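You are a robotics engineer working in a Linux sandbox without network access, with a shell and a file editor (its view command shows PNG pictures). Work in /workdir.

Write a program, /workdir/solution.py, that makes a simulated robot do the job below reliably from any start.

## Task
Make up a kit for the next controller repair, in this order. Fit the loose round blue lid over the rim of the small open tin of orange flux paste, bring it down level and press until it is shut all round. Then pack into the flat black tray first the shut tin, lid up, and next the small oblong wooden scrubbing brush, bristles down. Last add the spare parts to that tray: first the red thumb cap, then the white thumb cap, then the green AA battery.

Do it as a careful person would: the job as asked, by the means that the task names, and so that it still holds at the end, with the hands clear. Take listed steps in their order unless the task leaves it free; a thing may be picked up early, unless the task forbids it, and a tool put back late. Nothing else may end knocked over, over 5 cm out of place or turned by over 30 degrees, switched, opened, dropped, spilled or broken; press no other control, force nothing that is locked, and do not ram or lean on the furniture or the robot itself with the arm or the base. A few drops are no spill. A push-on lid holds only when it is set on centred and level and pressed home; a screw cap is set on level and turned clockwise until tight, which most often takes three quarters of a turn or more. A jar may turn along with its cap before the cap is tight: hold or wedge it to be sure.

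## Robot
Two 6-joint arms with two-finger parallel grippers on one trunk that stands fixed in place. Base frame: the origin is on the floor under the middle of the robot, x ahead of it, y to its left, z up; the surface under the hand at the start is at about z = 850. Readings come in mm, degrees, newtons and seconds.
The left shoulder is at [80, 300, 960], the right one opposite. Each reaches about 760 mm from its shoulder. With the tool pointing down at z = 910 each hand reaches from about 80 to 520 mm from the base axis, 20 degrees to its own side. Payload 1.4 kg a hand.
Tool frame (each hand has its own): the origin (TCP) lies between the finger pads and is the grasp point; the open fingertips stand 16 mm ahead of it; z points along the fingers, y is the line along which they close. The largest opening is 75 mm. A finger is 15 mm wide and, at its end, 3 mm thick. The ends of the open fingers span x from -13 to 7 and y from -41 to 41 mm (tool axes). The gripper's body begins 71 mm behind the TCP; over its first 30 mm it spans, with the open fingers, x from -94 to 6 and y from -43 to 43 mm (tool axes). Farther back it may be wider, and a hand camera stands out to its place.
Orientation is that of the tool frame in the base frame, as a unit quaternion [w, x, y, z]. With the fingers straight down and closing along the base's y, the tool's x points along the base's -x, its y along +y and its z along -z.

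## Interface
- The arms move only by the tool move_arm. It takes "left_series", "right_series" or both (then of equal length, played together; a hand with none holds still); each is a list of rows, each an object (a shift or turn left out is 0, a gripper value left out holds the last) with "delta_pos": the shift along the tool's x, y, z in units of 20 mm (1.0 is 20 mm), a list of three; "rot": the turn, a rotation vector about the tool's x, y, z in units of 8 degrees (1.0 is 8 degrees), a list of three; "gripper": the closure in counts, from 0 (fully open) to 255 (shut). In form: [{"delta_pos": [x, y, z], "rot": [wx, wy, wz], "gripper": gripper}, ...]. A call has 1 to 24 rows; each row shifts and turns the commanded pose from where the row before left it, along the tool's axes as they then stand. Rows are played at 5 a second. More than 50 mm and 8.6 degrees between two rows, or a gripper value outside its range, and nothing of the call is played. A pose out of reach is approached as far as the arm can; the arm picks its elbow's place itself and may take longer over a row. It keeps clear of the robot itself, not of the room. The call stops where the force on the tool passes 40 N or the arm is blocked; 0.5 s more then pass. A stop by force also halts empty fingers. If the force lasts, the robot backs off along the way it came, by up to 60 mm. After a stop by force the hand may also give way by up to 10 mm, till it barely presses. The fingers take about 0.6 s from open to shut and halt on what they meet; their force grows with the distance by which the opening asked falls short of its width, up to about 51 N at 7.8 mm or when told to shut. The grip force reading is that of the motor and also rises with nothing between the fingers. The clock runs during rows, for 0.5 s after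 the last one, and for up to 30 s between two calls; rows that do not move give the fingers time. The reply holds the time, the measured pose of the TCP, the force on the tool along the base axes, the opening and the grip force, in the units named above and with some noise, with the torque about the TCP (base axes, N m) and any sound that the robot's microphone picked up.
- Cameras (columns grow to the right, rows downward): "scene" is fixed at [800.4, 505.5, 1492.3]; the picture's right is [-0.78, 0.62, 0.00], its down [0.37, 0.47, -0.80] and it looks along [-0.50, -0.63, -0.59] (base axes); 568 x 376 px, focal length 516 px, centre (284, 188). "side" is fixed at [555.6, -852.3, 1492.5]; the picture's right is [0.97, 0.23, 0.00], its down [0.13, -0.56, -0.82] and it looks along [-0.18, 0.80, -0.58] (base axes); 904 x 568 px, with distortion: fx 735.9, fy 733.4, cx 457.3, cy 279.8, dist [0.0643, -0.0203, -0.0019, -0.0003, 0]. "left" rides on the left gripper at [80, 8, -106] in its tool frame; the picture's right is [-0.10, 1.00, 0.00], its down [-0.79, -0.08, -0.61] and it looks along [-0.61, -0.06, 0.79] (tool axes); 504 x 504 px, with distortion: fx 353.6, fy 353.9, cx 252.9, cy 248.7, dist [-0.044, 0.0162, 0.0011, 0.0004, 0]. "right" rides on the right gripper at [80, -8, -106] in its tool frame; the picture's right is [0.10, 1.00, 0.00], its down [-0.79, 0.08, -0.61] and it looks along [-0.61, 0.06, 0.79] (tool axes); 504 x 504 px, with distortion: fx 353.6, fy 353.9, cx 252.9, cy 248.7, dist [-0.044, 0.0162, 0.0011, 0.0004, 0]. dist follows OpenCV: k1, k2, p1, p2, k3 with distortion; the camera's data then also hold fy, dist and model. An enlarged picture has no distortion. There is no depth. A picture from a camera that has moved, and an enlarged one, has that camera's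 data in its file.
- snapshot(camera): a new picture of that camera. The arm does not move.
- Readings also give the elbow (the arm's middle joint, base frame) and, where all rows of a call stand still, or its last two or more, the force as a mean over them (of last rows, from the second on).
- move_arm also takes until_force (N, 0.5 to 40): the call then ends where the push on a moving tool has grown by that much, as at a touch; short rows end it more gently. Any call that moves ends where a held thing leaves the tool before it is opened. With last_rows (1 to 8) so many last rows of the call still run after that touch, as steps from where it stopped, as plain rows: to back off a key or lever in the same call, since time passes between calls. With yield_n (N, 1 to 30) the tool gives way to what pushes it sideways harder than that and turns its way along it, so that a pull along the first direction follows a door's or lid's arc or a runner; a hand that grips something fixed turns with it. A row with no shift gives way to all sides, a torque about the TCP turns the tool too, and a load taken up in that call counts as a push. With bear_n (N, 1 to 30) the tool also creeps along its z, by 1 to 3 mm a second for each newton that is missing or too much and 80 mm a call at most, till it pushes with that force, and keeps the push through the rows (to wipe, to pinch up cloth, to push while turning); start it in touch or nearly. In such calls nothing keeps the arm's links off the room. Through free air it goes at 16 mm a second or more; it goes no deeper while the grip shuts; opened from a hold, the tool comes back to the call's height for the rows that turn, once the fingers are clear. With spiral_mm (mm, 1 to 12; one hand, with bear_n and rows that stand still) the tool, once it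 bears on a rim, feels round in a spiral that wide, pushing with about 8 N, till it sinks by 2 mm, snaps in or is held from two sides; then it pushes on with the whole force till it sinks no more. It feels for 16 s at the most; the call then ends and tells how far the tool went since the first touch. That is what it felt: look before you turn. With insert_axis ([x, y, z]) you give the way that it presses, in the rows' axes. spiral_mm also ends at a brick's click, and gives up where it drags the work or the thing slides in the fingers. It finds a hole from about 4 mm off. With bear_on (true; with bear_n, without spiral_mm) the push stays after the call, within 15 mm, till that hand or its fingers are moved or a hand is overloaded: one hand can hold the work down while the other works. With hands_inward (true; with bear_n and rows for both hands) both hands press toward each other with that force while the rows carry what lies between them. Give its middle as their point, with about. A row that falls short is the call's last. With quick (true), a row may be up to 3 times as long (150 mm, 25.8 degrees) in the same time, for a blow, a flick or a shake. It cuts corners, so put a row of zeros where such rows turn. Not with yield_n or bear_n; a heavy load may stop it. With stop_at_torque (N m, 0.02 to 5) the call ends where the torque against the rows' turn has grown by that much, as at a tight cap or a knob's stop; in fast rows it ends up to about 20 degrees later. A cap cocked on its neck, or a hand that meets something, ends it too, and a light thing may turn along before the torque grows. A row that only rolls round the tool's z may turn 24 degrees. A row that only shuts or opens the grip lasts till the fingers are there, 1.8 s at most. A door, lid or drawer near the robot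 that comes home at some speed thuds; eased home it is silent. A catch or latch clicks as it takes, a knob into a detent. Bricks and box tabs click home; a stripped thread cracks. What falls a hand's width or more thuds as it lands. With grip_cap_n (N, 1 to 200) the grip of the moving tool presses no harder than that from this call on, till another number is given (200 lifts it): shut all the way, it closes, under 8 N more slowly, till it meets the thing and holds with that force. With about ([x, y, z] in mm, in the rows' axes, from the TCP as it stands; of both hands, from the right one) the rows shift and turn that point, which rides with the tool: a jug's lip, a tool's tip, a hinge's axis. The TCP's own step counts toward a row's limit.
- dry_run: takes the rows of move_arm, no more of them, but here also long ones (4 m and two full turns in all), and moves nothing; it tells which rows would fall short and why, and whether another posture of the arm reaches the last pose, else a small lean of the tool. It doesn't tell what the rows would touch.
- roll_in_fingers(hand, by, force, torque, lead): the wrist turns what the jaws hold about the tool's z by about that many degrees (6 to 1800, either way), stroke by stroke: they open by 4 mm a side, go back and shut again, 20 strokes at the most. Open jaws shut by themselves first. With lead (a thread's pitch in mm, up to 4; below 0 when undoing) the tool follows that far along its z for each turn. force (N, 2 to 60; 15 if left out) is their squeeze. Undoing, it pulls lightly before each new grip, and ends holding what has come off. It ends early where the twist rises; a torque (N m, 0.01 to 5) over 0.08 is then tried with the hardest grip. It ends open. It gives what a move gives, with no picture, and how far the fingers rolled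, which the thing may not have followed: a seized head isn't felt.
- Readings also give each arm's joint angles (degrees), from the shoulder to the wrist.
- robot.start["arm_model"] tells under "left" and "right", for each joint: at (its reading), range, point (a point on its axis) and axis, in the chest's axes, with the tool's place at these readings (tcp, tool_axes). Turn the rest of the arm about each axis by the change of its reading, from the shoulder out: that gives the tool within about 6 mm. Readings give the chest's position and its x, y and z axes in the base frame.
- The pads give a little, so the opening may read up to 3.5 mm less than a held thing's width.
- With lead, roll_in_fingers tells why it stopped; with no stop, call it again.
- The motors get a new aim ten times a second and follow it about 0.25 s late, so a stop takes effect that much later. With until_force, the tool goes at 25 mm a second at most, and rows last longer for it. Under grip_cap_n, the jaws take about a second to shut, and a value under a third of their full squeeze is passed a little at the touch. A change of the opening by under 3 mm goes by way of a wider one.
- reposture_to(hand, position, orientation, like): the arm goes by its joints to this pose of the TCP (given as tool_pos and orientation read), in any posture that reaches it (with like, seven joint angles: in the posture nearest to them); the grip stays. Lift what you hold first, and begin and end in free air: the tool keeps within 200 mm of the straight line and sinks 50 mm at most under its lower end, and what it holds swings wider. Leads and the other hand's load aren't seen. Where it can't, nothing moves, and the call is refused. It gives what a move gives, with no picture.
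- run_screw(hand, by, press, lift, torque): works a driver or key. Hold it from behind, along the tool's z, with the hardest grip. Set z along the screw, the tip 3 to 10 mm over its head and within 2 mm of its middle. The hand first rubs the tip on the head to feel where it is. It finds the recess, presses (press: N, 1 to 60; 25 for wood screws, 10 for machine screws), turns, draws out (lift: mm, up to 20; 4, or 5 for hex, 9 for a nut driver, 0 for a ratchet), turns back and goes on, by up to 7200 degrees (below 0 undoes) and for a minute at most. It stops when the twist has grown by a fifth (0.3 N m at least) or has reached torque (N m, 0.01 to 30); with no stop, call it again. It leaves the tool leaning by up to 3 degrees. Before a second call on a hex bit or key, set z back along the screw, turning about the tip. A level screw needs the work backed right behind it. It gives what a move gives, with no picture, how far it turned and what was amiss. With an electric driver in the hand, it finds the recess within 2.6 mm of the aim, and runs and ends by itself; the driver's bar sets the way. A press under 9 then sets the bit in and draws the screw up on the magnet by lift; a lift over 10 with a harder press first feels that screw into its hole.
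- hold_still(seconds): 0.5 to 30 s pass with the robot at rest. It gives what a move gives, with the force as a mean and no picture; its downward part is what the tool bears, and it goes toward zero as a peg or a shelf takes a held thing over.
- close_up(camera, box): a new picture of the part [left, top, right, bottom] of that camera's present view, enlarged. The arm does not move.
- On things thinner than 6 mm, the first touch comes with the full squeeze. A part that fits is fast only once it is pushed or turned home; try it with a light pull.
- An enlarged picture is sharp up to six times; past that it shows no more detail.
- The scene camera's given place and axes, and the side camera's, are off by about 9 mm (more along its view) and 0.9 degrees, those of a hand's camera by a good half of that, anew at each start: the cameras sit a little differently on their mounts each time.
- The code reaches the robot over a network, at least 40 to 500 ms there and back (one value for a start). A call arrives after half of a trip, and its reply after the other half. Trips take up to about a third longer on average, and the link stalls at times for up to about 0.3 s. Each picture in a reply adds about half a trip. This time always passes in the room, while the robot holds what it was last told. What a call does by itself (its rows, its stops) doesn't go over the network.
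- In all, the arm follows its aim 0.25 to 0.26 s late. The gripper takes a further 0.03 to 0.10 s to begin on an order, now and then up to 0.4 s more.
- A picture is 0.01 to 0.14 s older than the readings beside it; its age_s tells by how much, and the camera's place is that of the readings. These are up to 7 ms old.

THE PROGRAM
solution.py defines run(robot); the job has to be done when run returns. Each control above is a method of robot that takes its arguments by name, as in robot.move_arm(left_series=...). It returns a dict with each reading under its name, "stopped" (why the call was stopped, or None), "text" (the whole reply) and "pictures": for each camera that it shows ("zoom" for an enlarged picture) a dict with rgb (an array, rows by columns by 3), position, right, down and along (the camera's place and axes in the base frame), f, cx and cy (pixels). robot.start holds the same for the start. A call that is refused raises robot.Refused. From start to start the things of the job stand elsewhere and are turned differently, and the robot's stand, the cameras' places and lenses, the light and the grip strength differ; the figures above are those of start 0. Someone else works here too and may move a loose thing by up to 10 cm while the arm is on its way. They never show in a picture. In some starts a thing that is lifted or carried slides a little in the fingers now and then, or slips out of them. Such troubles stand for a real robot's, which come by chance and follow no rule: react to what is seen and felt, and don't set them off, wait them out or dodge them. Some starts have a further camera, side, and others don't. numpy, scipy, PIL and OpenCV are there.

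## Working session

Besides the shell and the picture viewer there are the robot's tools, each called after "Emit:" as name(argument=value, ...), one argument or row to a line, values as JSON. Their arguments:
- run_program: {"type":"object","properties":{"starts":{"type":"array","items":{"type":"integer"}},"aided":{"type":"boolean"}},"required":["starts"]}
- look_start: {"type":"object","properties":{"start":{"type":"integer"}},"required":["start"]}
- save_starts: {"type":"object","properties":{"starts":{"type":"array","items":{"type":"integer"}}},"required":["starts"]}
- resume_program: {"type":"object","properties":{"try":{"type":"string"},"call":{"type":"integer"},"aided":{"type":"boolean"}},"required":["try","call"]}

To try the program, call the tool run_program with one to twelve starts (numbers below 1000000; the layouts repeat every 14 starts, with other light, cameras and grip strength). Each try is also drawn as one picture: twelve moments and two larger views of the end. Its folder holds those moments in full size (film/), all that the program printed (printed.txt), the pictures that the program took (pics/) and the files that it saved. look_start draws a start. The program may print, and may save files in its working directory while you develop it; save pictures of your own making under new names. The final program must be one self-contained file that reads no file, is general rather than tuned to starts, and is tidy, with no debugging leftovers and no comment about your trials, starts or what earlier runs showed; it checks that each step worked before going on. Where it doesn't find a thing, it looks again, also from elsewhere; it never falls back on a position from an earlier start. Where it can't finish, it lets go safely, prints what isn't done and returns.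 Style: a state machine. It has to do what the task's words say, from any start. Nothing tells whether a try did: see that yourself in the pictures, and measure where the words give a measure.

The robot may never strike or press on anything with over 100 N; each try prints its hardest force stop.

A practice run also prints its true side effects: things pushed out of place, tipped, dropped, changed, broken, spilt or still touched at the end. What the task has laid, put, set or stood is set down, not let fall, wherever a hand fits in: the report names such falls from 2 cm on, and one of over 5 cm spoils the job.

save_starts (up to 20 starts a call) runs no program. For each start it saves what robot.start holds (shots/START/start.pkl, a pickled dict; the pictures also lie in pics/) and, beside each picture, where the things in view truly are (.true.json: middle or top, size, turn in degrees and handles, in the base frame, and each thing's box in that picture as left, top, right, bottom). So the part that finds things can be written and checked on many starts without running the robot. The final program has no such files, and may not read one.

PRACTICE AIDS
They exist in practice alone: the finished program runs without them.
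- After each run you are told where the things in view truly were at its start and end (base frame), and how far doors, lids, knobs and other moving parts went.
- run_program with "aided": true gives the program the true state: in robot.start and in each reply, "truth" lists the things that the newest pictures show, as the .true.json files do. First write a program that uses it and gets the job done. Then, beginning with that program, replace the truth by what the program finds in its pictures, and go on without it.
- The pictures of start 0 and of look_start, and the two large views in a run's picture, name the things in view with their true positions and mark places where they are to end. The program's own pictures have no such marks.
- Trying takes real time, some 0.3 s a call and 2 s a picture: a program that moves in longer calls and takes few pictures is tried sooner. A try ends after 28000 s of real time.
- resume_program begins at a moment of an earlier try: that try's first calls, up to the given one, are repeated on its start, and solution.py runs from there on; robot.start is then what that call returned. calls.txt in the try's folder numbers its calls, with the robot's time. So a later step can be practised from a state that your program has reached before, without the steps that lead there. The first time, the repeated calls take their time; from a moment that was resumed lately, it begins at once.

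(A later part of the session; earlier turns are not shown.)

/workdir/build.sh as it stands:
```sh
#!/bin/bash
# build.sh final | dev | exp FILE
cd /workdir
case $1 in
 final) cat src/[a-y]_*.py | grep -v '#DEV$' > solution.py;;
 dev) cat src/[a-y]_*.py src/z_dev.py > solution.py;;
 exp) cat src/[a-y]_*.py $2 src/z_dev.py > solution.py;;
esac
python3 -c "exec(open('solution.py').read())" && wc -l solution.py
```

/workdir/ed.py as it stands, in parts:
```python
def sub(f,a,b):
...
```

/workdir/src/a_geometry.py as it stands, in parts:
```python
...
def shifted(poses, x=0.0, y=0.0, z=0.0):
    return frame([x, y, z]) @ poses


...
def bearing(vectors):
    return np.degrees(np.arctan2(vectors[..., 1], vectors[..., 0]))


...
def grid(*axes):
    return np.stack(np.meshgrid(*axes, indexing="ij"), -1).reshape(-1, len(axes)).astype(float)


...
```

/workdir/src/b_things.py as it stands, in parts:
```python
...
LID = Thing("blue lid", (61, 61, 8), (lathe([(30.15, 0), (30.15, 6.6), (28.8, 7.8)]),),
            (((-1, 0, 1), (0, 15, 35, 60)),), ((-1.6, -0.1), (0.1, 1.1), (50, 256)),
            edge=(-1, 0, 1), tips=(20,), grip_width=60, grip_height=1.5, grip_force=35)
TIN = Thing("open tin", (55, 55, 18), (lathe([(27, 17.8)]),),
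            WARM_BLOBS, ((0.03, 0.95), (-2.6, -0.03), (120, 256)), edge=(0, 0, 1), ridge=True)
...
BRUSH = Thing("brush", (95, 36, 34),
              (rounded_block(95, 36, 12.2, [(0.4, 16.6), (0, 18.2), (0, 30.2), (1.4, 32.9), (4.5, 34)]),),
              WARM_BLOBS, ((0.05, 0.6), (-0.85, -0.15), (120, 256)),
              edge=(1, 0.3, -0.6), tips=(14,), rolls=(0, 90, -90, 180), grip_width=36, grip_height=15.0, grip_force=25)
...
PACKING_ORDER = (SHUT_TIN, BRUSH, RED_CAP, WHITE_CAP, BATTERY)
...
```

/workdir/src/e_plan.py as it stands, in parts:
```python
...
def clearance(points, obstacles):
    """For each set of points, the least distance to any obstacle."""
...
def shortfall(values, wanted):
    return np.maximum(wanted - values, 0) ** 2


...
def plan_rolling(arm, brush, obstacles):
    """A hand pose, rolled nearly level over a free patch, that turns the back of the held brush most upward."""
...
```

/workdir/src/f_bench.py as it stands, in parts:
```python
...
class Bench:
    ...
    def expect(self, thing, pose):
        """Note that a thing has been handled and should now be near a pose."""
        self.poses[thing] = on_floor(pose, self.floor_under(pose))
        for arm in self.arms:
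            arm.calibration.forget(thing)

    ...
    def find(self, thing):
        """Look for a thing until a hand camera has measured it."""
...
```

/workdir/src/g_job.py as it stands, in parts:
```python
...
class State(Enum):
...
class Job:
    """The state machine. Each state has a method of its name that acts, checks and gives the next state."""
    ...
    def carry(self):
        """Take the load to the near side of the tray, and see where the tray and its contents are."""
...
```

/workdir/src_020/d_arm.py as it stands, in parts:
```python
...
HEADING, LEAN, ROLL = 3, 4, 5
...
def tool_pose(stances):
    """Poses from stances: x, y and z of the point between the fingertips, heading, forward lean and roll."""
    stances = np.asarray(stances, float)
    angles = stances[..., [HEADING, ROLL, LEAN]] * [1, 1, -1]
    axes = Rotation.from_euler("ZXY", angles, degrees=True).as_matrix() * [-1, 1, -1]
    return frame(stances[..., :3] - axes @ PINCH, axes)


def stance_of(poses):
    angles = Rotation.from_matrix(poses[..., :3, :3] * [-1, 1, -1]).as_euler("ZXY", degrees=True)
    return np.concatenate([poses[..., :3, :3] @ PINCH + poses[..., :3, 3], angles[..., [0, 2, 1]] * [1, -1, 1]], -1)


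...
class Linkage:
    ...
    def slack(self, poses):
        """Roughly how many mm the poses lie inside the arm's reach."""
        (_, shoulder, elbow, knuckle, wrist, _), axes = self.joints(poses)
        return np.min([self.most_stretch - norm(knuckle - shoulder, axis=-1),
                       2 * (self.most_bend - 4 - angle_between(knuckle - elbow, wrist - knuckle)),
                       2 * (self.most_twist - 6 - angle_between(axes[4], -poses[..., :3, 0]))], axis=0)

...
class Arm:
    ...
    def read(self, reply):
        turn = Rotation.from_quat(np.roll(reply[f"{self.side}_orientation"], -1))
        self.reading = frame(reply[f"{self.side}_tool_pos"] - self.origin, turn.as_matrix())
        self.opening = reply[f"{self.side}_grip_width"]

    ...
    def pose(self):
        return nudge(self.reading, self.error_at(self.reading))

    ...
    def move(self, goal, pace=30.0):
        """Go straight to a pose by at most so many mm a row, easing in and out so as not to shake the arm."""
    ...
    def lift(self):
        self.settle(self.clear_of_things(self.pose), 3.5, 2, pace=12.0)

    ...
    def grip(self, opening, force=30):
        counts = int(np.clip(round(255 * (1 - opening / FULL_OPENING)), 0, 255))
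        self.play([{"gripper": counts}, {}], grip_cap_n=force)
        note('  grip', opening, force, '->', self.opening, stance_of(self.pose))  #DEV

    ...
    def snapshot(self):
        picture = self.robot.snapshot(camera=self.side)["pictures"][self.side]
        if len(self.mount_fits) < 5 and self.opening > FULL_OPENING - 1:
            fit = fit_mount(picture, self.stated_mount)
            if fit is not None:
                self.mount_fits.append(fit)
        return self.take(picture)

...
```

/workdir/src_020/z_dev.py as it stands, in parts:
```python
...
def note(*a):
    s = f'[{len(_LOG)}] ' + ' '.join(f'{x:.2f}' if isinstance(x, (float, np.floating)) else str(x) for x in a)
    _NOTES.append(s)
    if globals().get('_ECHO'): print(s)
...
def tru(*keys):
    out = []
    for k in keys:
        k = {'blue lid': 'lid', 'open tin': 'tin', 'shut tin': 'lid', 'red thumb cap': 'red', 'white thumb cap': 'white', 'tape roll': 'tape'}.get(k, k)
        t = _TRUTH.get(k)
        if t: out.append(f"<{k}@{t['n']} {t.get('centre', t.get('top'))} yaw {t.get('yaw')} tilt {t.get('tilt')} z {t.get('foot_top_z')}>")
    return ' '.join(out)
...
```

```bash
cd /workdir && cat src/e_plan.py src/f_bench.py src/z_dev.py; cat x6.py x7.py ro.py n.sh
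```

```text
# ---------------------------------------------------------------------------- planning

LEANS = np.arange(10, 56, 5.0)
FINGER_POINTS = np.array([[6, 3, 15.4], [-5, 3, 15.3], [6, 4.5, 6], [-11, 3, 8], [6, 6, -3], [-18, 3, 1],
                          [6, 7.5, -12], [-27, 4, -9], [6, 12, -24], [6, 18, -37], [6, 24, -50]])
BODY_POINTS = np.vstack([grid([6], [-43, 0, 43], [-71]), grid([91], [-20, 20], [-101]), grid([103], [-20, 20], [-117])])


def footprint(thing, pose):
    """An obstacle: the ends of a line on the bench, the radius round it, and its height."""
    half = toward(yaw_of(pose)) * (thing.size[0] - thing.size[1]) / 2
    return pose[:2, 3] - half, pose[:2, 3] + half, thing.size[1] / 2, pose[2, 3] + thing.size[2]


def tray_walls(tray):
    corners = carry(tray, np.c_[CORNERS * (TRAY_HALF - TRAY_WALL / 2), np.zeros(len(CORNERS))])[:, :2]
    return [(start, end, TRAY_WALL / 2, TRAY_HEIGHT) for start, end in pairwise(corners)]


def clearance(points, obstacles):
    """For each set of points, the least distance to any obstacle."""
    least = np.full(len(points), 999.0)
    for start, end, radius, height in obstacles:
        offsets, line = points[..., :2] - start, end - start
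        along = np.clip(offsets @ line / max(line @ line, 1e-6), 0, 1)
        beside = norm(offsets - along[..., None] * line, axis=-1) - radius
        least = np.minimum(least, np.maximum(beside, 2 * (points[..., 2] - height)).min(1))
    return least


def room_round(thing, poses, obstacles):
    spine = grid(np.unique(np.linspace(-0.5, 0.5, 7) * (thing.size[0] - thing.size[1])), [0], [-99])
    return clearance(carry(poses, spine), obstacles) - thing.size[1] / 2


def approach_opening(thing):
    return min(FULL_OPENING, thing.size[1] * 1.6 + 12)


def release_opening(thing):
    return min(FULL_OPENING, thing.size[1] + 14)


def shortfall(values, wanted):
    return np.maximum(wanted - values, 0) ** 2


def crowding(hands, opening, obstacles):
    """The cost of hand poses for coming close to other things, with the fingers open or closing."""
    points = [*both_fingers(FINGER_POINTS, opening), *both_fingers(FINGER_POINTS[:4], 0.6 * opening)]
    fingers = carry(hands, np.vstack(points))
    room = np.minimum(clearance(fingers, obstacles), clearance(carry(hands, BODY_POINTS), obstacles) - 10)
    return shortfall(room, 12) / 8 + 3 * shortfall(room, 3)


def effort(arm, hands, opening, obstacles):
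    """How awkward hand poses are: near the end of the reach, twisted, close to the bench or crowded."""
    slack = np.minimum(arm.linkage.slack(hands), arm.linkage.slack(shifted(hands, z=CARRY_HEIGHT)) + 10)
    stances = stance_of(hands)
    twist = wrap(stances[:, HEADING] - bearing(stances[:, :2] - arm.base))
    tips = carry(hands, np.vstack(both_fingers(FINGER_POINTS[:2], opening)))
    return (shortfall(slack, 25) / 100 + shortfall(slack, 3) + (twist / 40) ** 2 + (stances[:, ROLL] / 10) ** 2
            + shortfall(carry(hands, BODY_POINTS)[..., 2].min(1), 20) / 6 + shortfall(tips[..., 2].min(1), 0)
            + crowding(hands, opening, obstacles))


def possible_holds(thing):
    """Holds on a thing, the lean of each, and how much less secure each is than the best."""
    if thing.oblong:
        shifts = np.linspace(-1, 1, 7) * (thing.size[0] / 2 - 20)
        shift, skew, end, lean = grid(shifts, np.arange(-30, 31, 5), [0, 180], LEANS).T
    else:
        shift, skew, end, lean = grid([0], [0], np.arange(0, 360, 5), LEANS).T
    holds = tool_pose(np.c_[shift, 0 * shift, thing.grip_height + tip_drop(lean), end + skew, lean, 0 * lean])
    return holds, lean, (shift / 8) ** 2 + (skew / 6) ** 2 + ((lean - 20) / 14) ** 2 + shortfall(-lean, -40) / 25


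def squared(hold):
    """The hold on an oblong thing once the closing fingers have centred it and turned it in line with them."""
    along, _, height, heading, lean, _ = stance_of(hold)
    return tool_pose([along, 0, height, 180 * round(heading / 180), lean, 0])


@dataclass
class Grasp:
    arm: Arm
    hold: np.ndarray
    cost: float = 0.0


def plan_grasps(arms, thing, pose, obstacles):
    """For each arm and lean the best way to take a thing, unless it is much worse than another."""
    holds, leans, risks = possible_holds(thing)
    grasps = []
    for arm in arms:
        turns_first = norm((stance_of(pose @ holds) - stance_of(arm.pose))[:, 3:], axis=1) > 4
        costs = risks + effort(arm, pose @ holds, approach_opening(thing), obstacles) + 1.5 * turns_first
        choices = (np.where(leans == lean, costs, np.inf).argmin() for lean in LEANS)
        grasps += [Grasp(arm, holds[choice], costs[choice]) for choice in choices]
    return [grasp for grasp in grasps if grasp.cost < min(other.cost for other in grasps) + 40]


class Slots:
    """The ways to put a thing in the tray: for each a grasp, a pose and a cost."""

    def __init__(self, thing, grasps, tray, obstacles):
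        self.thing = thing
        inside = TRAY_HALF - TRAY_WALL - thing.size[1] / 2 - 7
        x, y, turn = grid(*(np.linspace(-half, half, 15) for half in inside), np.arange(-75, 76, 15)).T
        spots = carry(tray, np.c_[x, y, 0 * x])[:, :2]
        poses, costs = [], []
        for grasp in grasps:
            yaws = bearing(spots - grasp.arm.base) + turn - stance_of(grasp.hold)[HEADING]
            poses.append(level_frame(*spots.T, TRAY_FLOOR, yaws))
            costs.append(grasp.cost + self.tightness(poses[-1], obstacles)
                         + effort(grasp.arm, poses[-1] @ grasp.hold, release_opening(thing), obstacles))
        which, where = np.nonzero(np.array(costs) < np.min(costs) + 12)
        self.grasps = [grasps[index] for index in which]
        self.poses, self.costs = np.array(poses)[which, where], np.array(costs)[which, where]
        self.hands = self.poses @ np.array([grasp.hold for grasp in self.grasps])
        self.regions = (np.round(x / 30) + 100 * np.round(y / 30))[where]

    def tightness(self, poses, obstacles):
        room = room_round(self.thing, poses, obstacles)
        return shortfall(room, 14) / 6 + 10 * shortfall(room, 4)

    def best_beside(self, obstacles):
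        """The cheapest way, as index and cost, for each region of the tray when more things lie in it."""
        costs = (self.costs + self.tightness(self.poses, obstacles)
                 + crowding(self.hands, release_opening(self.thing), obstacles))
        order = costs.argsort()
        return [(index, costs[index]) for index in order[np.unique(self.regions[order], return_index=True)[1]]]


def plan_packing(queue):
    """The grasp and the pose in the tray for the first of a queue of Slots that leave room for the others."""
    beam = [(0.0, [])]
    for slots in queue:
        grown = []
        for total, picks in beam:
            laid = [footprint(earlier.thing, earlier.poses[pick]) for earlier, pick in zip(queue, picks)]
            grown += [(total + cost, picks + [pick]) for pick, cost in slots.best_beside(laid)]
        beam = sorted(grown)[:30]
    note('plan', beam[0][0], [(q.grasps[i].arm.side, round(stance_of(q.grasps[i].hold)[LEAN]), round(q.costs[i])) for q, i in zip(queue, beam[0][1])], stance_of(queue[0].grasps[beam[0][1][0]].hold))  #DEV
    pick = beam[0][1][0]
    return queue[0].grasps[pick], queue[0].poses[pick]


def plan_seat(arm, hold, tin, obstacles):
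    """The best pose on the tin for the lid held in a given way, and its cost."""
    seats = level_frame(*tin[:2, 3], LID_SEAT, np.arange(0, 360, 5))
    costs = effort(arm, seats @ hold, FULL_OPENING, obstacles)
    return seats[costs.argmin()], costs.min()


def plan_hooking(arm, seat, obstacles):
    """Poses that fit the lid: tilted, its low edge goes down beside the rim, draws the tin in, and levels out."""
    steps = ((6, 12, 22), (6, 12, 15), (-6, 12, 14.5), (-10, 4, 12.5), (-10.5, 0, 11))   # offset, tilt, low edge

    def lid_poses(side):
        low = np.r_[toward(bearing(seat[:2, 3] - arm.base) + side), 0]
        return np.array([nudge(on_floor(seat, edge + LID_BORE * np.sin(np.radians(tilt))),
                               np.r_[offset * low, tilt * np.cross(UP, low)]) for offset, tilt, edge in steps])

    def cost(poses):
        return (effort(arm, poses @ arm.hold, FULL_OPENING, obstacles).mean()
                + shortfall(room_round(LID, poses[-1:], obstacles), 25).sum() / 20)

    return min(lid_poses(90), lid_poses(-90), key=cost)


def plan_rolling(arm, brush, obstacles):
    """A hand pose, rolled nearly level over a free patch, that turns the back of the held brush most upward."""
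    ahead, aside, roll = grid([395, 420], np.arange(-200, 201, 20), [-74, 74]).T
    outward = bearing(np.c_[ahead, aside])
    hands = tool_pose(np.c_[arm.base + np.c_[ahead, aside], 0 * roll + 28, outward - 90 * np.sign(roll), 0 * roll, roll])
    backs = (hands @ inv(arm.pose) @ brush)[:, 2, 2]
    room = clearance(carry(hands, [[0, 0, -45]]) * [1, 1, 0], obstacles)
    return hands[(shortfall(room, 140) / 10 + norm(hands[:, :2, 3] - brush[:2, 3], axis=1) / 4 - 100 * backs).argmin()]


def viewing_pose(arm, point):
    """A pose from which the hand camera looks steeply down on a point, clear of the fingers."""
    heading = bearing(point - arm.base)
    lean, short = grid(np.arange(15, 36, 5), np.arange(20, 300, 10)).T
    back = VIEWING_HEIGHT * np.tan(np.radians(lean)) + short
    poses = tool_pose(np.c_[point - back[:, None] * toward(heading),
                            np.tile([VIEWING_HEIGHT, heading], (len(lean), 1)), lean, 0 * lean])
    return poses[(shortfall(arm.linkage.slack(poses), 15) + short + 3 * lean).argmin()]


# ---------------------------------------------------------------------------- keeping track of the bench


class Bench:
    """Where the tray and the things were last seen, and the ways of looking for them."""

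    def __init__(self, robot):
        self.robot = robot
        self.arms = [Arm(robot, side) for side in ("left", "right")]
        self.poses = {}
        self.askew = set()   # things that do not stand level on the bench or the tray's floor
        self.tray = None
        self.toppled_brush = None   # the full pose of the brush while it is not on its bristles

    def obstacles(self, *but):
        things = [footprint(thing, pose) for thing, pose in self.poses.items() if thing not in but]
        return things + tray_walls(self.tray)

    def floor_under(self, pose):
        return TRAY_FLOOR * (abs((inv(self.tray) @ pose)[:2, 3]) < TRAY_HALF).all()

    def is_packed(self, thing):
        spread = abs(carry(inv(self.tray) @ self.poses[thing], thing.points)[:, :2])
        return thing not in self.askew and (spread < TRAY_HALF + 6).all()

    def expect(self, thing, pose):
        """Note that a thing has been handled and should now be near a pose."""
        self.poses[thing] = on_floor(pose, self.floor_under(pose))
        for arm in self.arms:
            arm.calibration.forget(thing)

    def record(self, thing, pose):
        """Note a thing's pose; of those that look alike, take the one turned least from the last."""
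        turn = yaw_of(self.poses.get(thing, pose)) - yaw_of(pose)
        self.poses[thing] = pose @ level_frame(0, 0, 0, turn - thing.oblong * wrap(turn, 180))

    def park(self, but=None):
        for arm in self.arms:
            if arm is not but and apart(arm.pose, arm.rest) > 30:
                arm.travel(arm.rest)

    def arms_for(self, point):
        """The arms, that one first which is better placed to look at a point."""
        return sorted(self.arms, key=lambda arm: norm(point - arm.base) + norm(point - arm.pose[:2, 3]) / 4)

    def face(self, arm, point):
        self.park(but=arm)
        arm.travel(viewing_pose(arm, point))

    def fixed_views(self):
        self.park()
        names = [name for name in ("side", "scene") if name in self.robot.start["pictures"]]
        pictures = [self.robot.snapshot(camera=name)["pictures"][name] for name in names]
        return [View(picture, self.arms[0].camera_pose(picture)) for picture in pictures]

    def survey(self, things):
        """Get rough places of things from the fixed cameras, and tell whether a hand camera finds the tray."""
        views = self.fixed_views()
        for thing in things:
            found = [match for view in views for match in candidates(thing, view)]
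            if found and thing not in self.poses:
                self.poses[thing] = on_floor(min(found, key=lambda match: match.misfit).pose)
        trays = [find_tray(view, WORK_AREA.mean(0), 280, range(0, 180, 3), 3.0) for view in views]
        guesses = [pose for pose, _ in sorted(trays, key=lambda tray: -tray[1].sum())]
        note('overview', {t.name: place_of(p) for t, p in self.poses.items()}, [(place_of(t[0]), t[1]) for t in trays])  #DEV
        if self.tray is None:
            self.tray = guesses[0]
        for point in chain((guess[:2, 3] for guess in guesses), SWEEP):
            arm = self.arms_for(point)[0]
            self.face(arm, point)
            if self.see_tray(arm, point):
                return True
        return False

    def see_tray(self, arm, point):
        """Look for the tray round a point with a hand camera. What lies in it moves along."""
        view = arm.past_load(arm.snapshot())
        rough, _ = find_tray(view, point, 130, range(0, 180, 3), 2.5)
        fits = [find_tray(view, guess[:2, 3], span, yaw_of(guess) + np.arange(-4, 5), 1.5)
                for guess, span in ((self.tray, 18), (rough, 6))]
        pose, walls = fits[int(fits[1][1].sum() > fits[0][1].sum() + 0.3)]
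        if min(walls[:2].max(), walls[2:].max()) < 0.2 or walls.sum() < 1:
            return False
        pose = trace_tray(view, pose)
        note('  tray', place_of(pose), walls, 'wide', place_of(fits[1][0]), fits[1][1], tru('tray'))  #DEV
        change = pose @ level_frame(0, 0, 0, 90 * round((yaw_of(self.tray) - yaw_of(pose)) / 90)) @ inv(self.tray)
        self.poses.update({thing: change @ old for thing, old in self.poses.items() if self.floor_under(old)})
        self.tray = pose
        self.see_neighbours(view, arm.load)
        return True

    def see_neighbours(self, view, *but):
        """Refresh the places of the other things that a hand picture shows clearly."""
        for thing, old in self.poses.items():
            matches = [] if thing in but else candidates(thing, view, self.floor_under(old))
            near = [match.pose for match in matches
                    if match.misfit < 0.4 and apart(match.pose, old) < 130 and view.looks_down_on(match.pose)]
            if near:
                self.record(thing, on_floor(near[0], self.floor_under(near[0])))

    def examine(self, arm, thing, guess):
        """Measure a thing in a close-up round a guess at its pose, and tell whether it is there."""
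        view = arm.past_load(arm.close_up(thing, guess))
        if not view:
            return False
        for other, pose in self.poses.items():
            if other not in (thing, arm.load) and apart(pose, view.pose) < apart(guess, view.pose) - 25:
                view.hide(carry(pose, other.points), 2.0)
        if thing is BRUSH:
            guess = lie_of_brush(view, guess)
            self.toppled_brush = guess if is_toppled(guess) else None
            if is_toppled(guess):
                middle = view.cast(view.project(carry(guess, 17 * UP)), self.floor_under(guess) + 17.5)
                self.record(BRUSH, level_frame(*middle - 11 * UP, yaw_of(guess)))
                self.askew.add(BRUSH)
                note('seen TOPPLED brush', middle, yaw_of(guess), guess[:3, 2], tru('brush'))  #DEV
                return True
        sighting = measure(thing, view, guess) or measure_tipped(thing, view, guess)
        if not sighting:
            note('  examine failed', thing.name, place_of(guess), tru(thing.name))  #DEV
            return False
        if tilt_of(sighting.pose) > 60:
            middle = carry(sighting.pose, thing.size[2] / 2 * UP)
            pose, askew = level_frame(*middle - 14 * UP), middle[2] > 24
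            note('  TOPPLED', middle)  #DEV
        else:
            slopes = arm.linkage.slopes(arm.pose, sighting.pose)
            level = arm.calibration.update(thing, sighting, self.floor_under(sighting.pose), slopes)
            pose, askew = (sighting.pose, True) if level is None else (level, False)
        self.record(thing, pose)
        self.askew = self.askew | {thing} if askew else self.askew - {thing}
        note('seen', thing.name, place_of(self.poses[thing]), f'ASKEW {tilt_of(pose):.0f}' * int(askew), tru(thing.name))  #DEV
        return True

    def see(self, arm, thing):
        """Look for a thing with a hand camera from where it is."""
        view = arm.past_load(arm.snapshot())
        guesses = distinct(candidates_nearby(thing, view), max(12, thing.size[0] / 3))
        if thing in self.poses:
            guesses.append(Sighting(self.poses[thing], None, 1.3))
            guesses.sort(key=lambda guess: guess.misfit + apart(guess.pose, self.poses[thing]) / 250)
        if not any(self.examine(arm, thing, guess.pose) for guess in guesses[:4]):
            note('NOT SEEN', thing.name, tru(thing.name))  #DEV
            return False
        view.pose = arm.pose @ arm.mount
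        self.see_neighbours(view, thing, arm.load)
        return True

    def outlooks(self, thing):
        """Arms and points to look at: where the thing was, where the fixed cameras suggest, and all over."""
        if thing in self.poses:
            point = self.poses[thing][:2, 3]
            yield from ((arm, point) for arm in self.arms_for(point) if norm(point - arm.base) < 750)
        found = [match for view in self.fixed_views() for match in candidates(thing, view)[:2]]
        for point in chain((match.pose[:2, 3] for match in sorted(found, key=lambda match: match.misfit)), SWEEP):
            yield self.arms_for(point)[0], point

    def find(self, thing):
        """Look for a thing until a hand camera has measured it."""
        for arm, point in self.outlooks(thing):
            self.face(arm, point)
            if self.see(arm, thing):
                return
        raise Setback(f"the {thing.name} was not found")




# ---- development wrapper
import pickle as _pickle, traceback as _tb, time as _time
np.set_printoptions(suppress=True, linewidth=250, precision=1)
_LOG = []; _NOTES = []; _TRUTH = {}
_NAMES = {'flux tin': 'tin', 'flux tin lid': 'lid', 'insulating tape': 'tape', 'board brush': 'brush', 'aa battery': 'battery', 'board tray': 'tray'}
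def note(*a):
    s = f'[{len(_LOG)}] ' + ' '.join(f'{x:.2f}' if isinstance(x, (float, np.floating)) else str(x) for x in a)
    _NOTES.append(s)
    if globals().get('_ECHO'): print(s)
def place_of(p): return np.r_[p[:3, 3], yaw_of(p)]
def _take(r):
    caps = [t for t in r.get('truth', []) if t['name'] == 'spare thumb cap']
    if len(caps) == 2: _TRUTH['red'], _TRUTH['white'] = caps
    elif caps and 'red' in _TRUTH:
        _TRUTH[min(('red', 'white'), key=lambda k: norm(np.subtract(_TRUTH[k]['centre'], caps[0]['centre'])))] = caps[0]
    for t in r.get('truth', []):
        t['n'] = len(_LOG)
        if t['name'] in _NAMES: _TRUTH[_NAMES[t['name']]] = t
def tru(*keys):
    out = []
    for k in keys:
        k = {'blue lid': 'lid', 'open tin': 'tin', 'shut tin': 'lid', 'red thumb cap': 'red', 'white thumb cap': 'white', 'tape roll': 'tape'}.get(k, k)
        t = _TRUTH.get(k)
        if t: out.append(f"<{k}@{t['n']} {t.get('centre', t.get('top'))} yaw {t.get('yaw')} tilt {t.get('tilt')} z {t.get('foot_top_z')}>")
    return ' '.join(out)
class _Proxy:
    def __init__(s, robot): s._r = robot; s.start = robot.start; s.Refused = robot.Refused; _take(robot.start)
    def __getattr__(s, name):
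        def call(**k):
            try: r = getattr(s._r, name)(**k)
            except s.Refused as e:
                _LOG.append((name, k, str(e))); note('REFUSED', name, e); raise
            rr = dict(r); rr['pictures'] = {c: {a: b for a, b in p.items() if a != 'rgb'} for c, p in r.get('pictures', {}).items()}
            _LOG.append((name, k, rr)); _take(r)
            extra = [l for l in r['text'].split('\n') if not l.startswith(('t:', 'left_', 'right_', 'chest', 'left joints', 'right joints')) and 'times;' not in l and l != 'taken' and 'stops so far' not in l]
            if extra or r.get('stopped'): note('   TEXT', r.get('stopped'), extra)
            return r
        return call
_run = run
def run(robot):
    t0 = _time.process_time()
    try: _run(_Proxy(robot))
    except Exception: note(_tb.format_exc()); print(_tb.format_exc()[-700:])
    finally:
        if not globals().get('_ECHO'):
            st = dict(robot.start)
            _pickle.dump((st, _LOG), open('log.pkl', 'wb')); open('notes.txt', 'w').write('\n'.join(_NOTES) + '\n')
        print('calls', len(_LOG), 'pics', sum(n in ('snapshot', 'close_up') for n, _, _ in _LOG), 'cpu', round(_time.process_time() - t0))


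# ---- righting test: only the brush; it is let go from a rolled hand several times
_rng = np.random.default_rng()
_count = [0]
_carry, _let_go = Job.carry, Job.let_go
def _find_lid(self):
    self.bench.find(LID); self.bench.find(TIN)
    self.tin_shut = True; self.packed = [t for t in PACKING_ORDER if t is not BRUSH]
    return State.FIND_NEXT
def _carry2(self):
    if _count[0] >= 6: return _carry(self)
    _count[0] += 1
    arm, b = self.arm, self.bench
    if _count[0] == 1: _count.append(b.poses[BRUSH][:2, 3].copy())
    p = [_count[1], b.tray[:2, 3] + _rng.uniform(-40, 40, 2), b.tray[:2, 3] + [0, -_rng.uniform(60, 130)]][(_count[0] - 1) % 3]
    for _ in range(200):
        roll = _rng.choice([-1, 1]) * _rng.uniform(55, 78)
        h = tool_pose([*p, 65, bearing(p - arm.base) + _rng.uniform(-60, 60), stance_of(arm.hold)[LEAN], roll])
        if arm.linkage.slack(h) > 10 and carry(h, BODY_POINTS)[:, 2].min() > 35: break
    arm.travel(h)
    with suppress(Setback): arm.grip(75)
    with suppress(Setback): arm.move(arm.pose @ frame(-40 * UP))
    with suppress(Setback): arm.grip(0)
    self.visits.clear()
    raise Setback("TEST DROP")
def _let_go2(self, retreat=0.0):
    if retreat:
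        self.bench.robot.snapshot(camera=self.arm.side); note('  ROLLED', stance_of(self.arm.pose), tru('brush'))
    _let_go(self, retreat)
Job.find_lid, Job.carry, Job.let_go = _find_lid, _carry2, _let_go2
Job.inspect = lambda self: State.DONE


# ---- release test
_rng = np.random.default_rng()
_count = [0]
def _find_lid(self):
    self.bench.find(LID); self.bench.find(TIN)
    self.tin_shut = True; self.packed = [t for t in PACKING_ORDER if t is not BRUSH]
    return State.FIND_NEXT
def _carry2(self):
    self.bench.toppled_brush = self.arm.load_pose
    return State.ROLL_BRUSH
def _let_go2(self, retreat=0.0):
    arm = self.arm; R = self.bench.robot
    def look(what):
        R.snapshot(camera=arm.side); note('  ' + what, stance_of(arm.pose), tru('brush'))
    look('ROLLED')
    self.bench.expect(arm.load, arm.load_pose)
    arm.grip(50); arm.load = None; look('OPEN')
    for _ in range(3):
        arm.move(shifted(arm.pose, *-12 * arm.pose[:2, 2]), pace=4.0); look('BACK')
    arm.lift(); look('LIFT'); arm.grip(75)
    _count[0] += 1
    if _count[0] >= 3: self.packed.append(BRUSH)
Job.find_lid, Job.carry, Job.let_go = _find_lid, _carry2, _let_go2
Job.inspect = lambda self: State.DONE
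import sys,re,glob
for f in sorted(glob.glob(f'runs/{sys.argv[1]}*/notes.txt')):
    print(f); L=open(f).read().split('\n'); n=0
    for i,l in enumerate(L):
        if 'ROLLED' in l:
            nx=next((m for m in L[i+1:] if 'brush@' in m),''); g=[m for m in L[:i] if 'grip 0 25' in m][-1]
            num=lambda s:[round(float(x)) for x in re.findall(r'-?\d+\.?\d*',s)]
            a=num(l); b=num(nx[nx.find('<brush'):]); gg=num(g); op=num(next(m for m in L[i:] if ' grip' in m))
            n+=1
            if n<=int(sys.argv[2]): print(f' {a[0]} w {gg[3]} gz {gg[6]} lean {gg[8]} | hand z {a[3]} roll {a[6]} open z {op[6]} | brush z {a[10]-850} low {a[13]-850} tilt {a[12]} -> {b[5]} dx {b[1]-a[8]}')
#!/bin/bash
# n.sh run from to [grep -v pattern]
awk -v a=${2:-0} -v b=${3:-99999} -F'[][]' '/^\[/{n=$2+0} n>=a && n<=b' /workdir/runs/$1/notes.txt | sed -e 's/  */ /g; s/np.float64(\([0-9]*\.[0-9][0-9]\?\)[0-9]*)/\1/g; s/array//g; s/\. / /g; s/\.0\([],> ]\)/\1/g; s/\[ /[/g; s/ \]/]/g; s/,//g' | grep -Ev "${4:-^$}" | cut -c1-${W:-200}
```

```bash
cd /workdir && ls runs | tail -12; for d in runs/025_*; do echo $d; grep -E "ROLLED|OPEN|BACK|LIFT| grip " $d/notes.txt | sed -e 's/  */ /g' | cut -c1-200 | head -40; done
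```

```text
022_start1
022_start2
022_start3
023_start1
023_start2
023_start3
023_start4
024_start2
024_start3
024_start4
024_start5
025_start3
runs/025_start3
[22] grip 69.60 30 -> 70.00 [ 512.7 -294.8 61.7 5.9 24.9 -0. ]
[28] grip 0 25 -> 35.50 [ 513. -291.3 23.4 6. 24.8 -0. ]
[37] ROLLED [ 485.5 -338.6 24.4 83.1 1.6 -75.8] <brush@37 [488.0, -338.0, 875.0] yaw 61.0 tilt 77 z [849.0, 901.0]>
[38] grip 50 30 -> 49.40 [ 488.1 -338.9 33.2 83.5 1.2 -77.6]
[39] OPEN [ 488.1 -338.9 33.2 83.5 1.2 -77.6] <brush@39 [515.0, -354.0, 867.0] yaw 60.0 tilt 0 z [850.0, 884.0]>
[41] BACK [ 478.9 -337.5 33.6 82.4 2.4 -77.7] <brush@41 [515.0, -354.0, 867.0] yaw 60.0 tilt 0 z [850.0, 884.0]>
[43] BACK [ 466.9 -336. 33.8 82. 2.5 -77.5] <brush@43 [515.0, -354.0, 867.0] yaw 60.0 tilt 0 z [850.0, 884.0]>
[45] BACK [ 455. -334.1 33.2 82.8 2. -77.2] <brush@45 [515.0, -354.0, 867.0] yaw 60.0 tilt 0 z [850.0, 884.0]>
[47] LIFT [ 452.5 -333.8 60.2 82.1 2.3 -77.2] <brush@47 [515.0, -354.0, 867.0] yaw 60.0 tilt 0 z [850.0, 884.0]>
[48] grip 75 30 -> 74.60 [ 452.6 -333.9 60.3 81.8 2.6 -77.2]
[57] grip 69.60 30 -> 69.50 [ 516.7 -357.2 57.4 59.7 25.2 -0.2]
[61] grip 0 25 -> 35.30 [ 516. -356.8 20.9 60.6 24.8 0.3]
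[70] ROLLED [ 483.3 -360.5 24.3 81.3 0.6 -75.7] <brush@70 [489.0, -359.0, 874.0] yaw 58.0 tilt 77 z [848.0, 900.0]>
[71] grip 50 30 -> 49.90 [ 486.1 -360.9 33.4 79.9 1.6 -77.5]
[72] OPEN [ 486.1 -360.9 33.4 79.9 1.6 -77.5] <brush@72 [498.0, -365.0, 872.0] yaw 62.0 tilt 52 z [847.0, 896.0]>
[74] BACK [ 475.9 -360.1 33.7 80.1 1.4 -77.7] <brush@74 [493.0, -363.0, 871.0] yaw 62.0 tilt 61 z [847.0, 895.0]>
[76] BACK [ 464. -358.2 33.7 80.2 1.5 -77.7] <brush@76 [491.0, -363.0, 867.0] yaw 66.0 tilt 77 z [846.0, 889.0]>
[78] BACK [ 453. -356.8 33.6 80. 1.6 -77.4] <brush@78 [491.0, -363.0, 867.0] yaw 66.0 tilt 77 z [846.0, 889.0]>
[80] LIFT [ 450.4 -356.6 58.6 80.3 1.2 -77.1] <brush@80 [491.0, -363.0, 867.0] yaw 66.0 tilt 77 z [846.0, 889.0]>
[81] grip 75 30 -> 74.90 [ 450.4 -356.5 58.5 80.9 0.7 -77. ]
[93] grip 69.60 30 -> 69.80 [ 497.4 -358.6 64. 65.5 25.3 0.6]
[99] grip 0 25 -> 34.50 [ 500.3 -357.5 30.5 66.8 25.1 -0.4]
[107] ROLLED [ 484.3 -361.3 23.7 -98.3 0.1 75.9] <brush@107 [490.0, -344.0, 876.0] yaw -73.0 tilt 6 z [853.0, 898.0]>
[108] grip 50 30 -> 50.10 [ 487.1 -362.2 34.8 -98.4 0.1 78.6]
[109] OPEN [ 487.1 -362.2 34.8 -98.4 0.1 78.6] <brush@109 [546.0, -324.0, 867.0] yaw -70.0 tilt 180 z [850.0, 884.0]>
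[111] BACK [ 478.8 -360.9 35. -97.3 0.9 78.4] <brush@111 [546.0, -324.0, 867.0] yaw -70.0 tilt 180 z [850.0, 884.0]>
[113] BACK [ 466.8 -357.9 34.6 -97.6 0.8 78.1] <brush@113 [546.0, -324.0, 867.0] yaw -70.0 tilt 180 z [850.0, 884.0]>
[115] BACK [ 453. -355.7 33.3 -98.3 -0.1 77.2] <brush@115 [546.0, -324.0, 867.0] yaw -70.0 tilt 180 z [850.0, 884.0]>
[117] LIFT [ 449.9 -355.1 59.6 -96.9 1.1 77.4] <brush@117 [546.0, -324.0, 867.0] yaw -70.0 tilt 180 z [850.0, 884.0]>
[118] grip 75 30 -> 75.00 [ 449.8 -354.9 60. -96.6 1.4 77.2]
```

```bash
cd /workdir && cat pw.py pv.py; ls runs/025_*/ runs/025_*/pics | head -80
```

```text
# pw.py cols h rundir n1 n2-n3 ... : sheet of pictures by file number
from dev import *
ims=[];lab=[]
d=sys.argv[3]
for c in sys.argv[4:]:
    lo,hi=(c.split('-')*2)[:2]
    for f in sorted(glob.glob(f'runs/{d}/pics/*.png')):
        n=int(os.path.basename(f).split('_')[0])
        if int(lo)<=n<=int(hi): ims.append(cv2.imread(f)); lab.append(os.path.basename(f)[:-4])
sheet(ims,'v/a.png',int(sys.argv[1]),int(sys.argv[2]),lab)
# pv.py cols h run:call,call-call run:...
from dev import *
ims=[];lab=[]
for a in sys.argv[3:]:
    run,cs=a.split(':'); st,L=loadrun(run)
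    for c in cs.split(','):
        lo,hi=(c.split('-')*2)[:2]
        for i in range(int(lo),min(int(hi),len(L))+1):
            for n,p in L[i-1][2]['pictures'].items(): ims.append(p['rgb'][...,::-1].copy()); lab.append(f"{run.split('start')[1]}:{i}")
sheet(ims,'v/a.png',int(sys.argv[1]),int(sys.argv[2]),lab)
runs/025_start3/:
calls.txt
film
film.png
log.pkl
notes.txt
pics
printed.txt
solution.py

runs/025_start3/pics:
000_left.json
000_left.png
000_right.json
000_right.png
000_scene.json
000_scene.png
000_side.json
000_side.png
007_side.json
007_side.png
008_scene.json
008_scene.png
012_right.json
012_right.png
015_right.json
015_right.png
016_zoom.json
016_zoom.png
018_right.json
018_right.png
019_zoom.json
019_zoom.png
022_right.json
022_right.png
023_zoom.json
023_zoom.png
026_right.json
026_right.png
027_zoom.json
027_zoom.png
037_zoom.json
037_zoom.png
040_zoom.json
040_zoom.png
047_right.json
047_right.png
049_right.json
049_right.png
052_right.json
052_right.png
054_right.json
054_right.png
056_right.json
056_right.png
059_right.json
059_right.png
065_right.json
065_right.png
066_zoom.json
066_zoom.png
070_right.json
070_right.png
071_zoom.json
071_zoom.png
079_zoom.json
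079_zoom.png
081_zoom.json
081_zoom.png
089_right.json
089_right.png
091_right.json
091_right.png
094_right.json
094_right.png
096_right.json
096_right.png
098_right.json
098_right.png
100_right.json
```

```bash
cd /workdir && cat ed.py; python3 ro.py 023 6; python3 ro.py 024 6
```

```text
def sub(f,a,b):
    f='/workdir/src/'+{'a':'a_geometry','b':'b_things','c':'c_vision','d':'d_arm','e':'e_plan','f':'f_bench','g':'g_job','z':'z_dev'}[f]+'.py'
    s=open(f).read()
    if isinstance(a,tuple):
        i=s.index(a[0]); j=s.index(a[1],i+1) if a[1] else len(s); s=s[:i]+b+s[j:]
    else:
        assert s.count(a)==1,(f,a,s.count(a)); s=s.replace(a,b)
    open(f,'w').write(s)
runs/023_start1/notes.txt
runs/023_start2/notes.txt
 93 w 36 gz 24 lean 44 | hand z 35 roll -74 open z 41 | brush z 27 low -3 tilt 103 -> 180 dx 22
 121 w 34 gz 29 lean 30 | hand z 37 roll -75 open z 41 | brush z 25 low -2 tilt 103 -> 90 dx -8
 148 w 34 gz 27 lean 30 | hand z 38 roll -75 open z 41 | brush z 25 low -2 tilt 15 -> 0 dx -11
 255 w 35 gz 30 lean 40 | hand z 32 roll 74 open z 34 | brush z 32 low 5 tilt 12 -> 180 dx 63
runs/023_start3/notes.txt
 67 w 33 gz 27 lean 25 | hand z 33 roll 74 open z 33 | brush z 31 low 5 tilt 16 -> 180 dx 54
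 97 w 27 gz 28 lean 25 | hand z 33 roll 74 open z 33 | brush z 31 low 5 tilt 105 -> 90 dx -11
 125 w 33 gz 25 lean 25 | hand z 33 roll 74 open z 32 | brush z 33 low 7 tilt 15 -> 180 dx 53
 156 w 28 gz 30 lean 25 | hand z 33 roll -74 open z 33 | brush z 31 low 4 tilt 104 -> 90 dx -6
 182 w 34 gz 28 lean 25 | hand z 33 roll -74 open z 35 | brush z 32 low 6 tilt 14 -> 180 dx 55
 210 w 27 gz 30 lean 25 | hand z 34 roll 74 open z 35 | brush z 32 low 4 tilt 104 -> 90 dx -10
runs/023_start4/notes.txt
 100 w 28 gz 39 lean 41 | hand z 34 roll 74 open z 35 | brush z 47 low 20 tilt 85 -> 180 dx 25
 122 w 28 gz 25 lean 40 | hand z 33 roll 74 open z 34 | brush z 41 low 13 tilt 102 -> 180 dx 15
 152 w 27 gz 32 lean 40 | hand z 33 roll -74 open z 35 | brush z 40 low 13 tilt 99 -> 180 dx 19
 181 w 27 gz 31 lean 40 | hand z 32 roll 74 open z 32 | brush z 40 low 12 tilt 98 -> 180 dx 18
 206 w 27 gz 27 lean 40 | hand z 32 roll 74 open z 38 | brush z 39 low 11 tilt 101 -> 180 dx 21
 230 w 27 gz 27 lean 40 | hand z 33 roll 74 open z 36 | brush z 41 low 13 tilt 102 -> 180 dx 15
runs/024_start2/notes.txt
 183 w 34 gz 34 lean 45 | hand z 25 roll -76 open z 35 | brush z 23 low -1 tilt 8 -> 180 dx 29
 214 w 27 gz 32 lean 35 | hand z 27 roll 76 open z 34 | brush z 25 low -3 tilt 101 -> 90 dx -8
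 246 w 33 gz 29 lean 35 | hand z 25 roll 76 open z 35 | brush z 25 low -2 tilt 14 -> 180 dx 54
 349 w 28 gz 32 lean 35 | hand z 27 roll -76 open z 36 | brush z 24 low -2 tilt 102 -> 90 dx -7
 375 w 34 gz 28 lean 35 | hand z 26 roll -76 open z 35 | brush z 24 low -1 tilt 11 -> 180 dx 27
 401 w 27 gz 30 lean 40 | hand z 27 roll 76 open z 35 | brush z 25 low -3 tilt 100 -> 90 dx -9
runs/024_start3/notes.txt
 64 w 28 gz 29 lean 25 | hand z 24 roll 76 open z 35 | brush z 24 low -2 tilt 103 -> 90 dx -9
 87 w 33 gz 25 lean 25 | hand z 24 roll 76 open z 34 | brush z 24 low -1 tilt 14 -> 180 dx 60
 117 w 28 gz 28 lean 25 | hand z 24 roll -76 open z 34 | brush z 23 low -2 tilt 103 -> 90 dx -10
 142 w 33 gz 31 lean 25 | hand z 26 roll -76 open z 34 | brush z 24 low -2 tilt 14 -> 180 dx 53
 170 w 27 gz 29 lean 25 | hand z 25 roll 76 open z 35 | brush z 24 low -2 tilt 102 -> 90 dx -9
 196 w 33 gz 31 lean 25 | hand z 25 roll 76 open z 35 | brush z 24 low -2 tilt 14 -> 180 dx 59
runs/024_start4/notes.txt
 103 w 33 gz 37 lean 45 | hand z 27 roll -76 open z 36 | brush z 25 low -2 tilt 12 -> 180 dx 21
 128 w 28 gz 30 lean 35 | hand z 27 roll -76 open z 36 | brush z 24 low -2 tilt 101 -> 90 dx -9
 154 w 33 gz 32 lean 35 | hand z 27 roll -77 open z 36 | brush z 24 low -1 tilt 12 -> 180 dx 29
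 185 w 28 gz 29 lean 35 | hand z 28 roll 76 open z 36 | brush z 25 low -3 tilt 101 -> 90 dx -10
 207 w 34 gz 27 lean 35 | hand z 27 roll 76 open z 36 | brush z 25 low -2 tilt 13 -> 180 dx 60
 235 w 27 gz 29 lean 35 | hand z 27 roll -76 open z 36 | brush z 25 low -2 tilt 101 -> 90 dx -10
runs/024_start5/notes.txt
 160 w 27 gz 39 lean 46 | hand z 26 roll -76 open z 38 | brush z 25 low -2 tilt 100 -> 90 dx -7
 185 w 34 gz 25 lean 35 | hand z 28 roll -77 open z 38 | brush z 24 low -1 tilt 13 -> 180 dx 43
 220 w 28 gz 28 lean 35 | hand z 28 roll -76 open z 38 | brush z 24 low -2 tilt 101 -> 90 dx -9
 245 w 33 gz 27 lean 35 | hand z 28 roll -77 open z 37 | brush z 24 low -1 tilt 13 -> 180 dx 43
 272 w 27 gz 28 lean 40 | hand z 28 roll -77 open z 37 | brush z 25 low -3 tilt 101 -> 90 dx -10
 299 w 33 gz 30 lean 35 | hand z 28 roll -76 open z 37 | brush z 24 low -1 tilt 13 -> 180 dx 41
```

View /workdir/start0/pics/000_side.png

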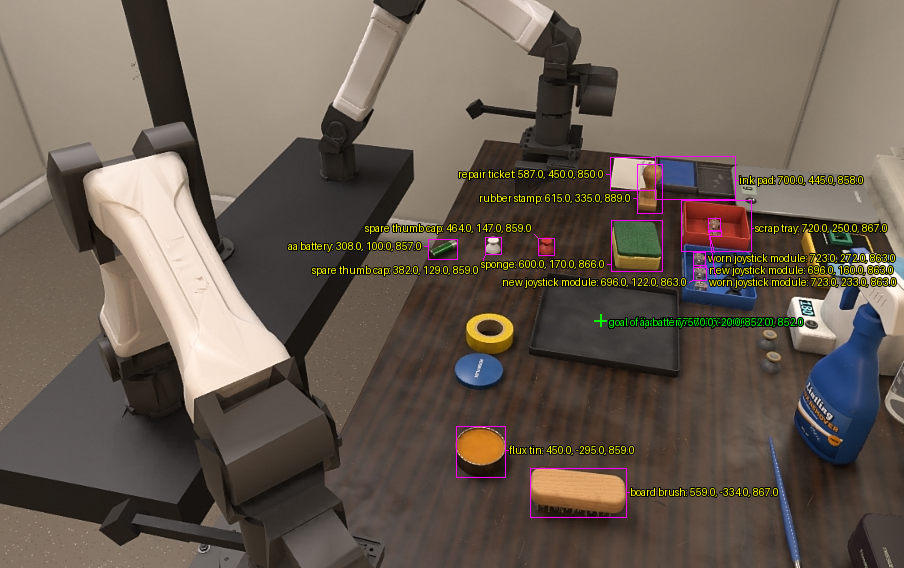

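```bash
cd /workdir && python3 - <<'E'
from ed import sub
sub('e',('def plan_rolling','def viewing_pose'),'''def plan_rolling(arm, brush, obstacles):
    """A hand pose over a free patch of bench that rolls the held brush about its length, back upward."""
    ahead, aside, roll, lean = grid([395, 420], np.arange(-200, 201, 20), [-ROLLING, ROLLING], [stance_of(arm.hold)[LEAN]]).T
    spots = np.c_[ahead, aside]
    hands = tool_pose(np.c_[arm.base + spots, 0 * roll + 24, bearing(spots) - (90 - lean) * np.sign(roll), lean, roll])
    backs = (hands @ inv(arm.pose) @ brush)[:, 2, 2]
    room = clearance(carry(hands, [[0, 0, -45]]) * [1, 1, 0], obstacles)
    note('  rolling slack', arm.linkage.slack(hands).min(), arm.linkage.slack(hands).max())  #DEV
    return hands[(shortfall(room, 140) / 10 + norm(hands[:, :2, 3] - brush[:2, 3], axis=1) / 4 - 100 * backs).argmin()]


''')
sub('e','LEANS = np.arange','ROLLING = 64\nLEANS = np.arange')
E
cat > x7.py <<'E'


# ---- release test
_rng = np.random.default_rng()
_count = [0]
def _find_lid(self):
    self.bench.find(LID); self.bench.find(TIN)
    self.tin_shut = True; self.packed = [t for t in PACKING_ORDER if t is not BRUSH]
    return State.FIND_NEXT
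def _carry2(self):
    self.bench.toppled_brush = self.arm.load_pose
    return State.ROLL_BRUSH
def _let_go2(self, retreat=0.0):
    global ROLLING
    arm = self.arm; R = self.bench.robot
    def look(what):
        R.snapshot(camera=arm.side); note('  ' + what, stance_of(arm.pose), tru('brush'))
    look('ROLLED')
    self.bench.expect(arm.load, arm.load_pose)
    arm.grip(50); arm.load = None; look('OPEN')
    for _ in range(1):
        arm.move(shifted(arm.pose, *-35 * arm.pose[:2, 2]), pace=4.0); look('BACK')
    arm.lift(); look('LIFT'); arm.grip(75)
    _count[0] += 1; self.visits.clear()
    ROLLING = [64, 64, 60, 60, 67, 67, 64, 64][_count[0]]
    if _count[0] >= 6: self.packed.append(BRUSH)
Job.find_lid, Job.carry, Job.let_go = _find_lid, _carry2, _let_go2
Job.inspect = lambda self: State.DONE
E
cat > ro.py <<'E'
import sys,re,glob
num=lambda s:[round(float(x)) for x in re.findall(r'-?\d+\.?\d*',s)]
for f in sorted(glob.glob(f'runs/{sys.argv[1]}*/notes.txt')):
    print(f); L=open(f).read().split('\n'); n=0
    for i,l in enumerate(L):
        if 'SETBACK' in l and 'TEST' not in l: print('   ',l[:150])
        if 'ROLLED' in l:
            nx=[m for m in L[i+1:] if 'brush@' in m][:3]; g=[m for m in L[:i] if 'grip 0 25' in m][-1]
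            a=num(l); bs=[num(m[m.find('<brush'):]) for m in nx]; gg=num(g); op=num(next(m for m in L[i:] if ' grip' in m))
            n+=1
            if n<=int(sys.argv[2]): print(f' {a[0]} w {gg[3]} gz {gg[6]} lean {gg[8]} | hand z {a[3]} roll {a[6]} open z {op[6]} | brush z {a[10]-850} low {a[13]-850} tilt {a[12]} -> {[b[5] for b in bs]} dx {bs[-1][1]-a[8]}')
E
./build.sh exp x7.py
```

```text
1585 solution.py
```

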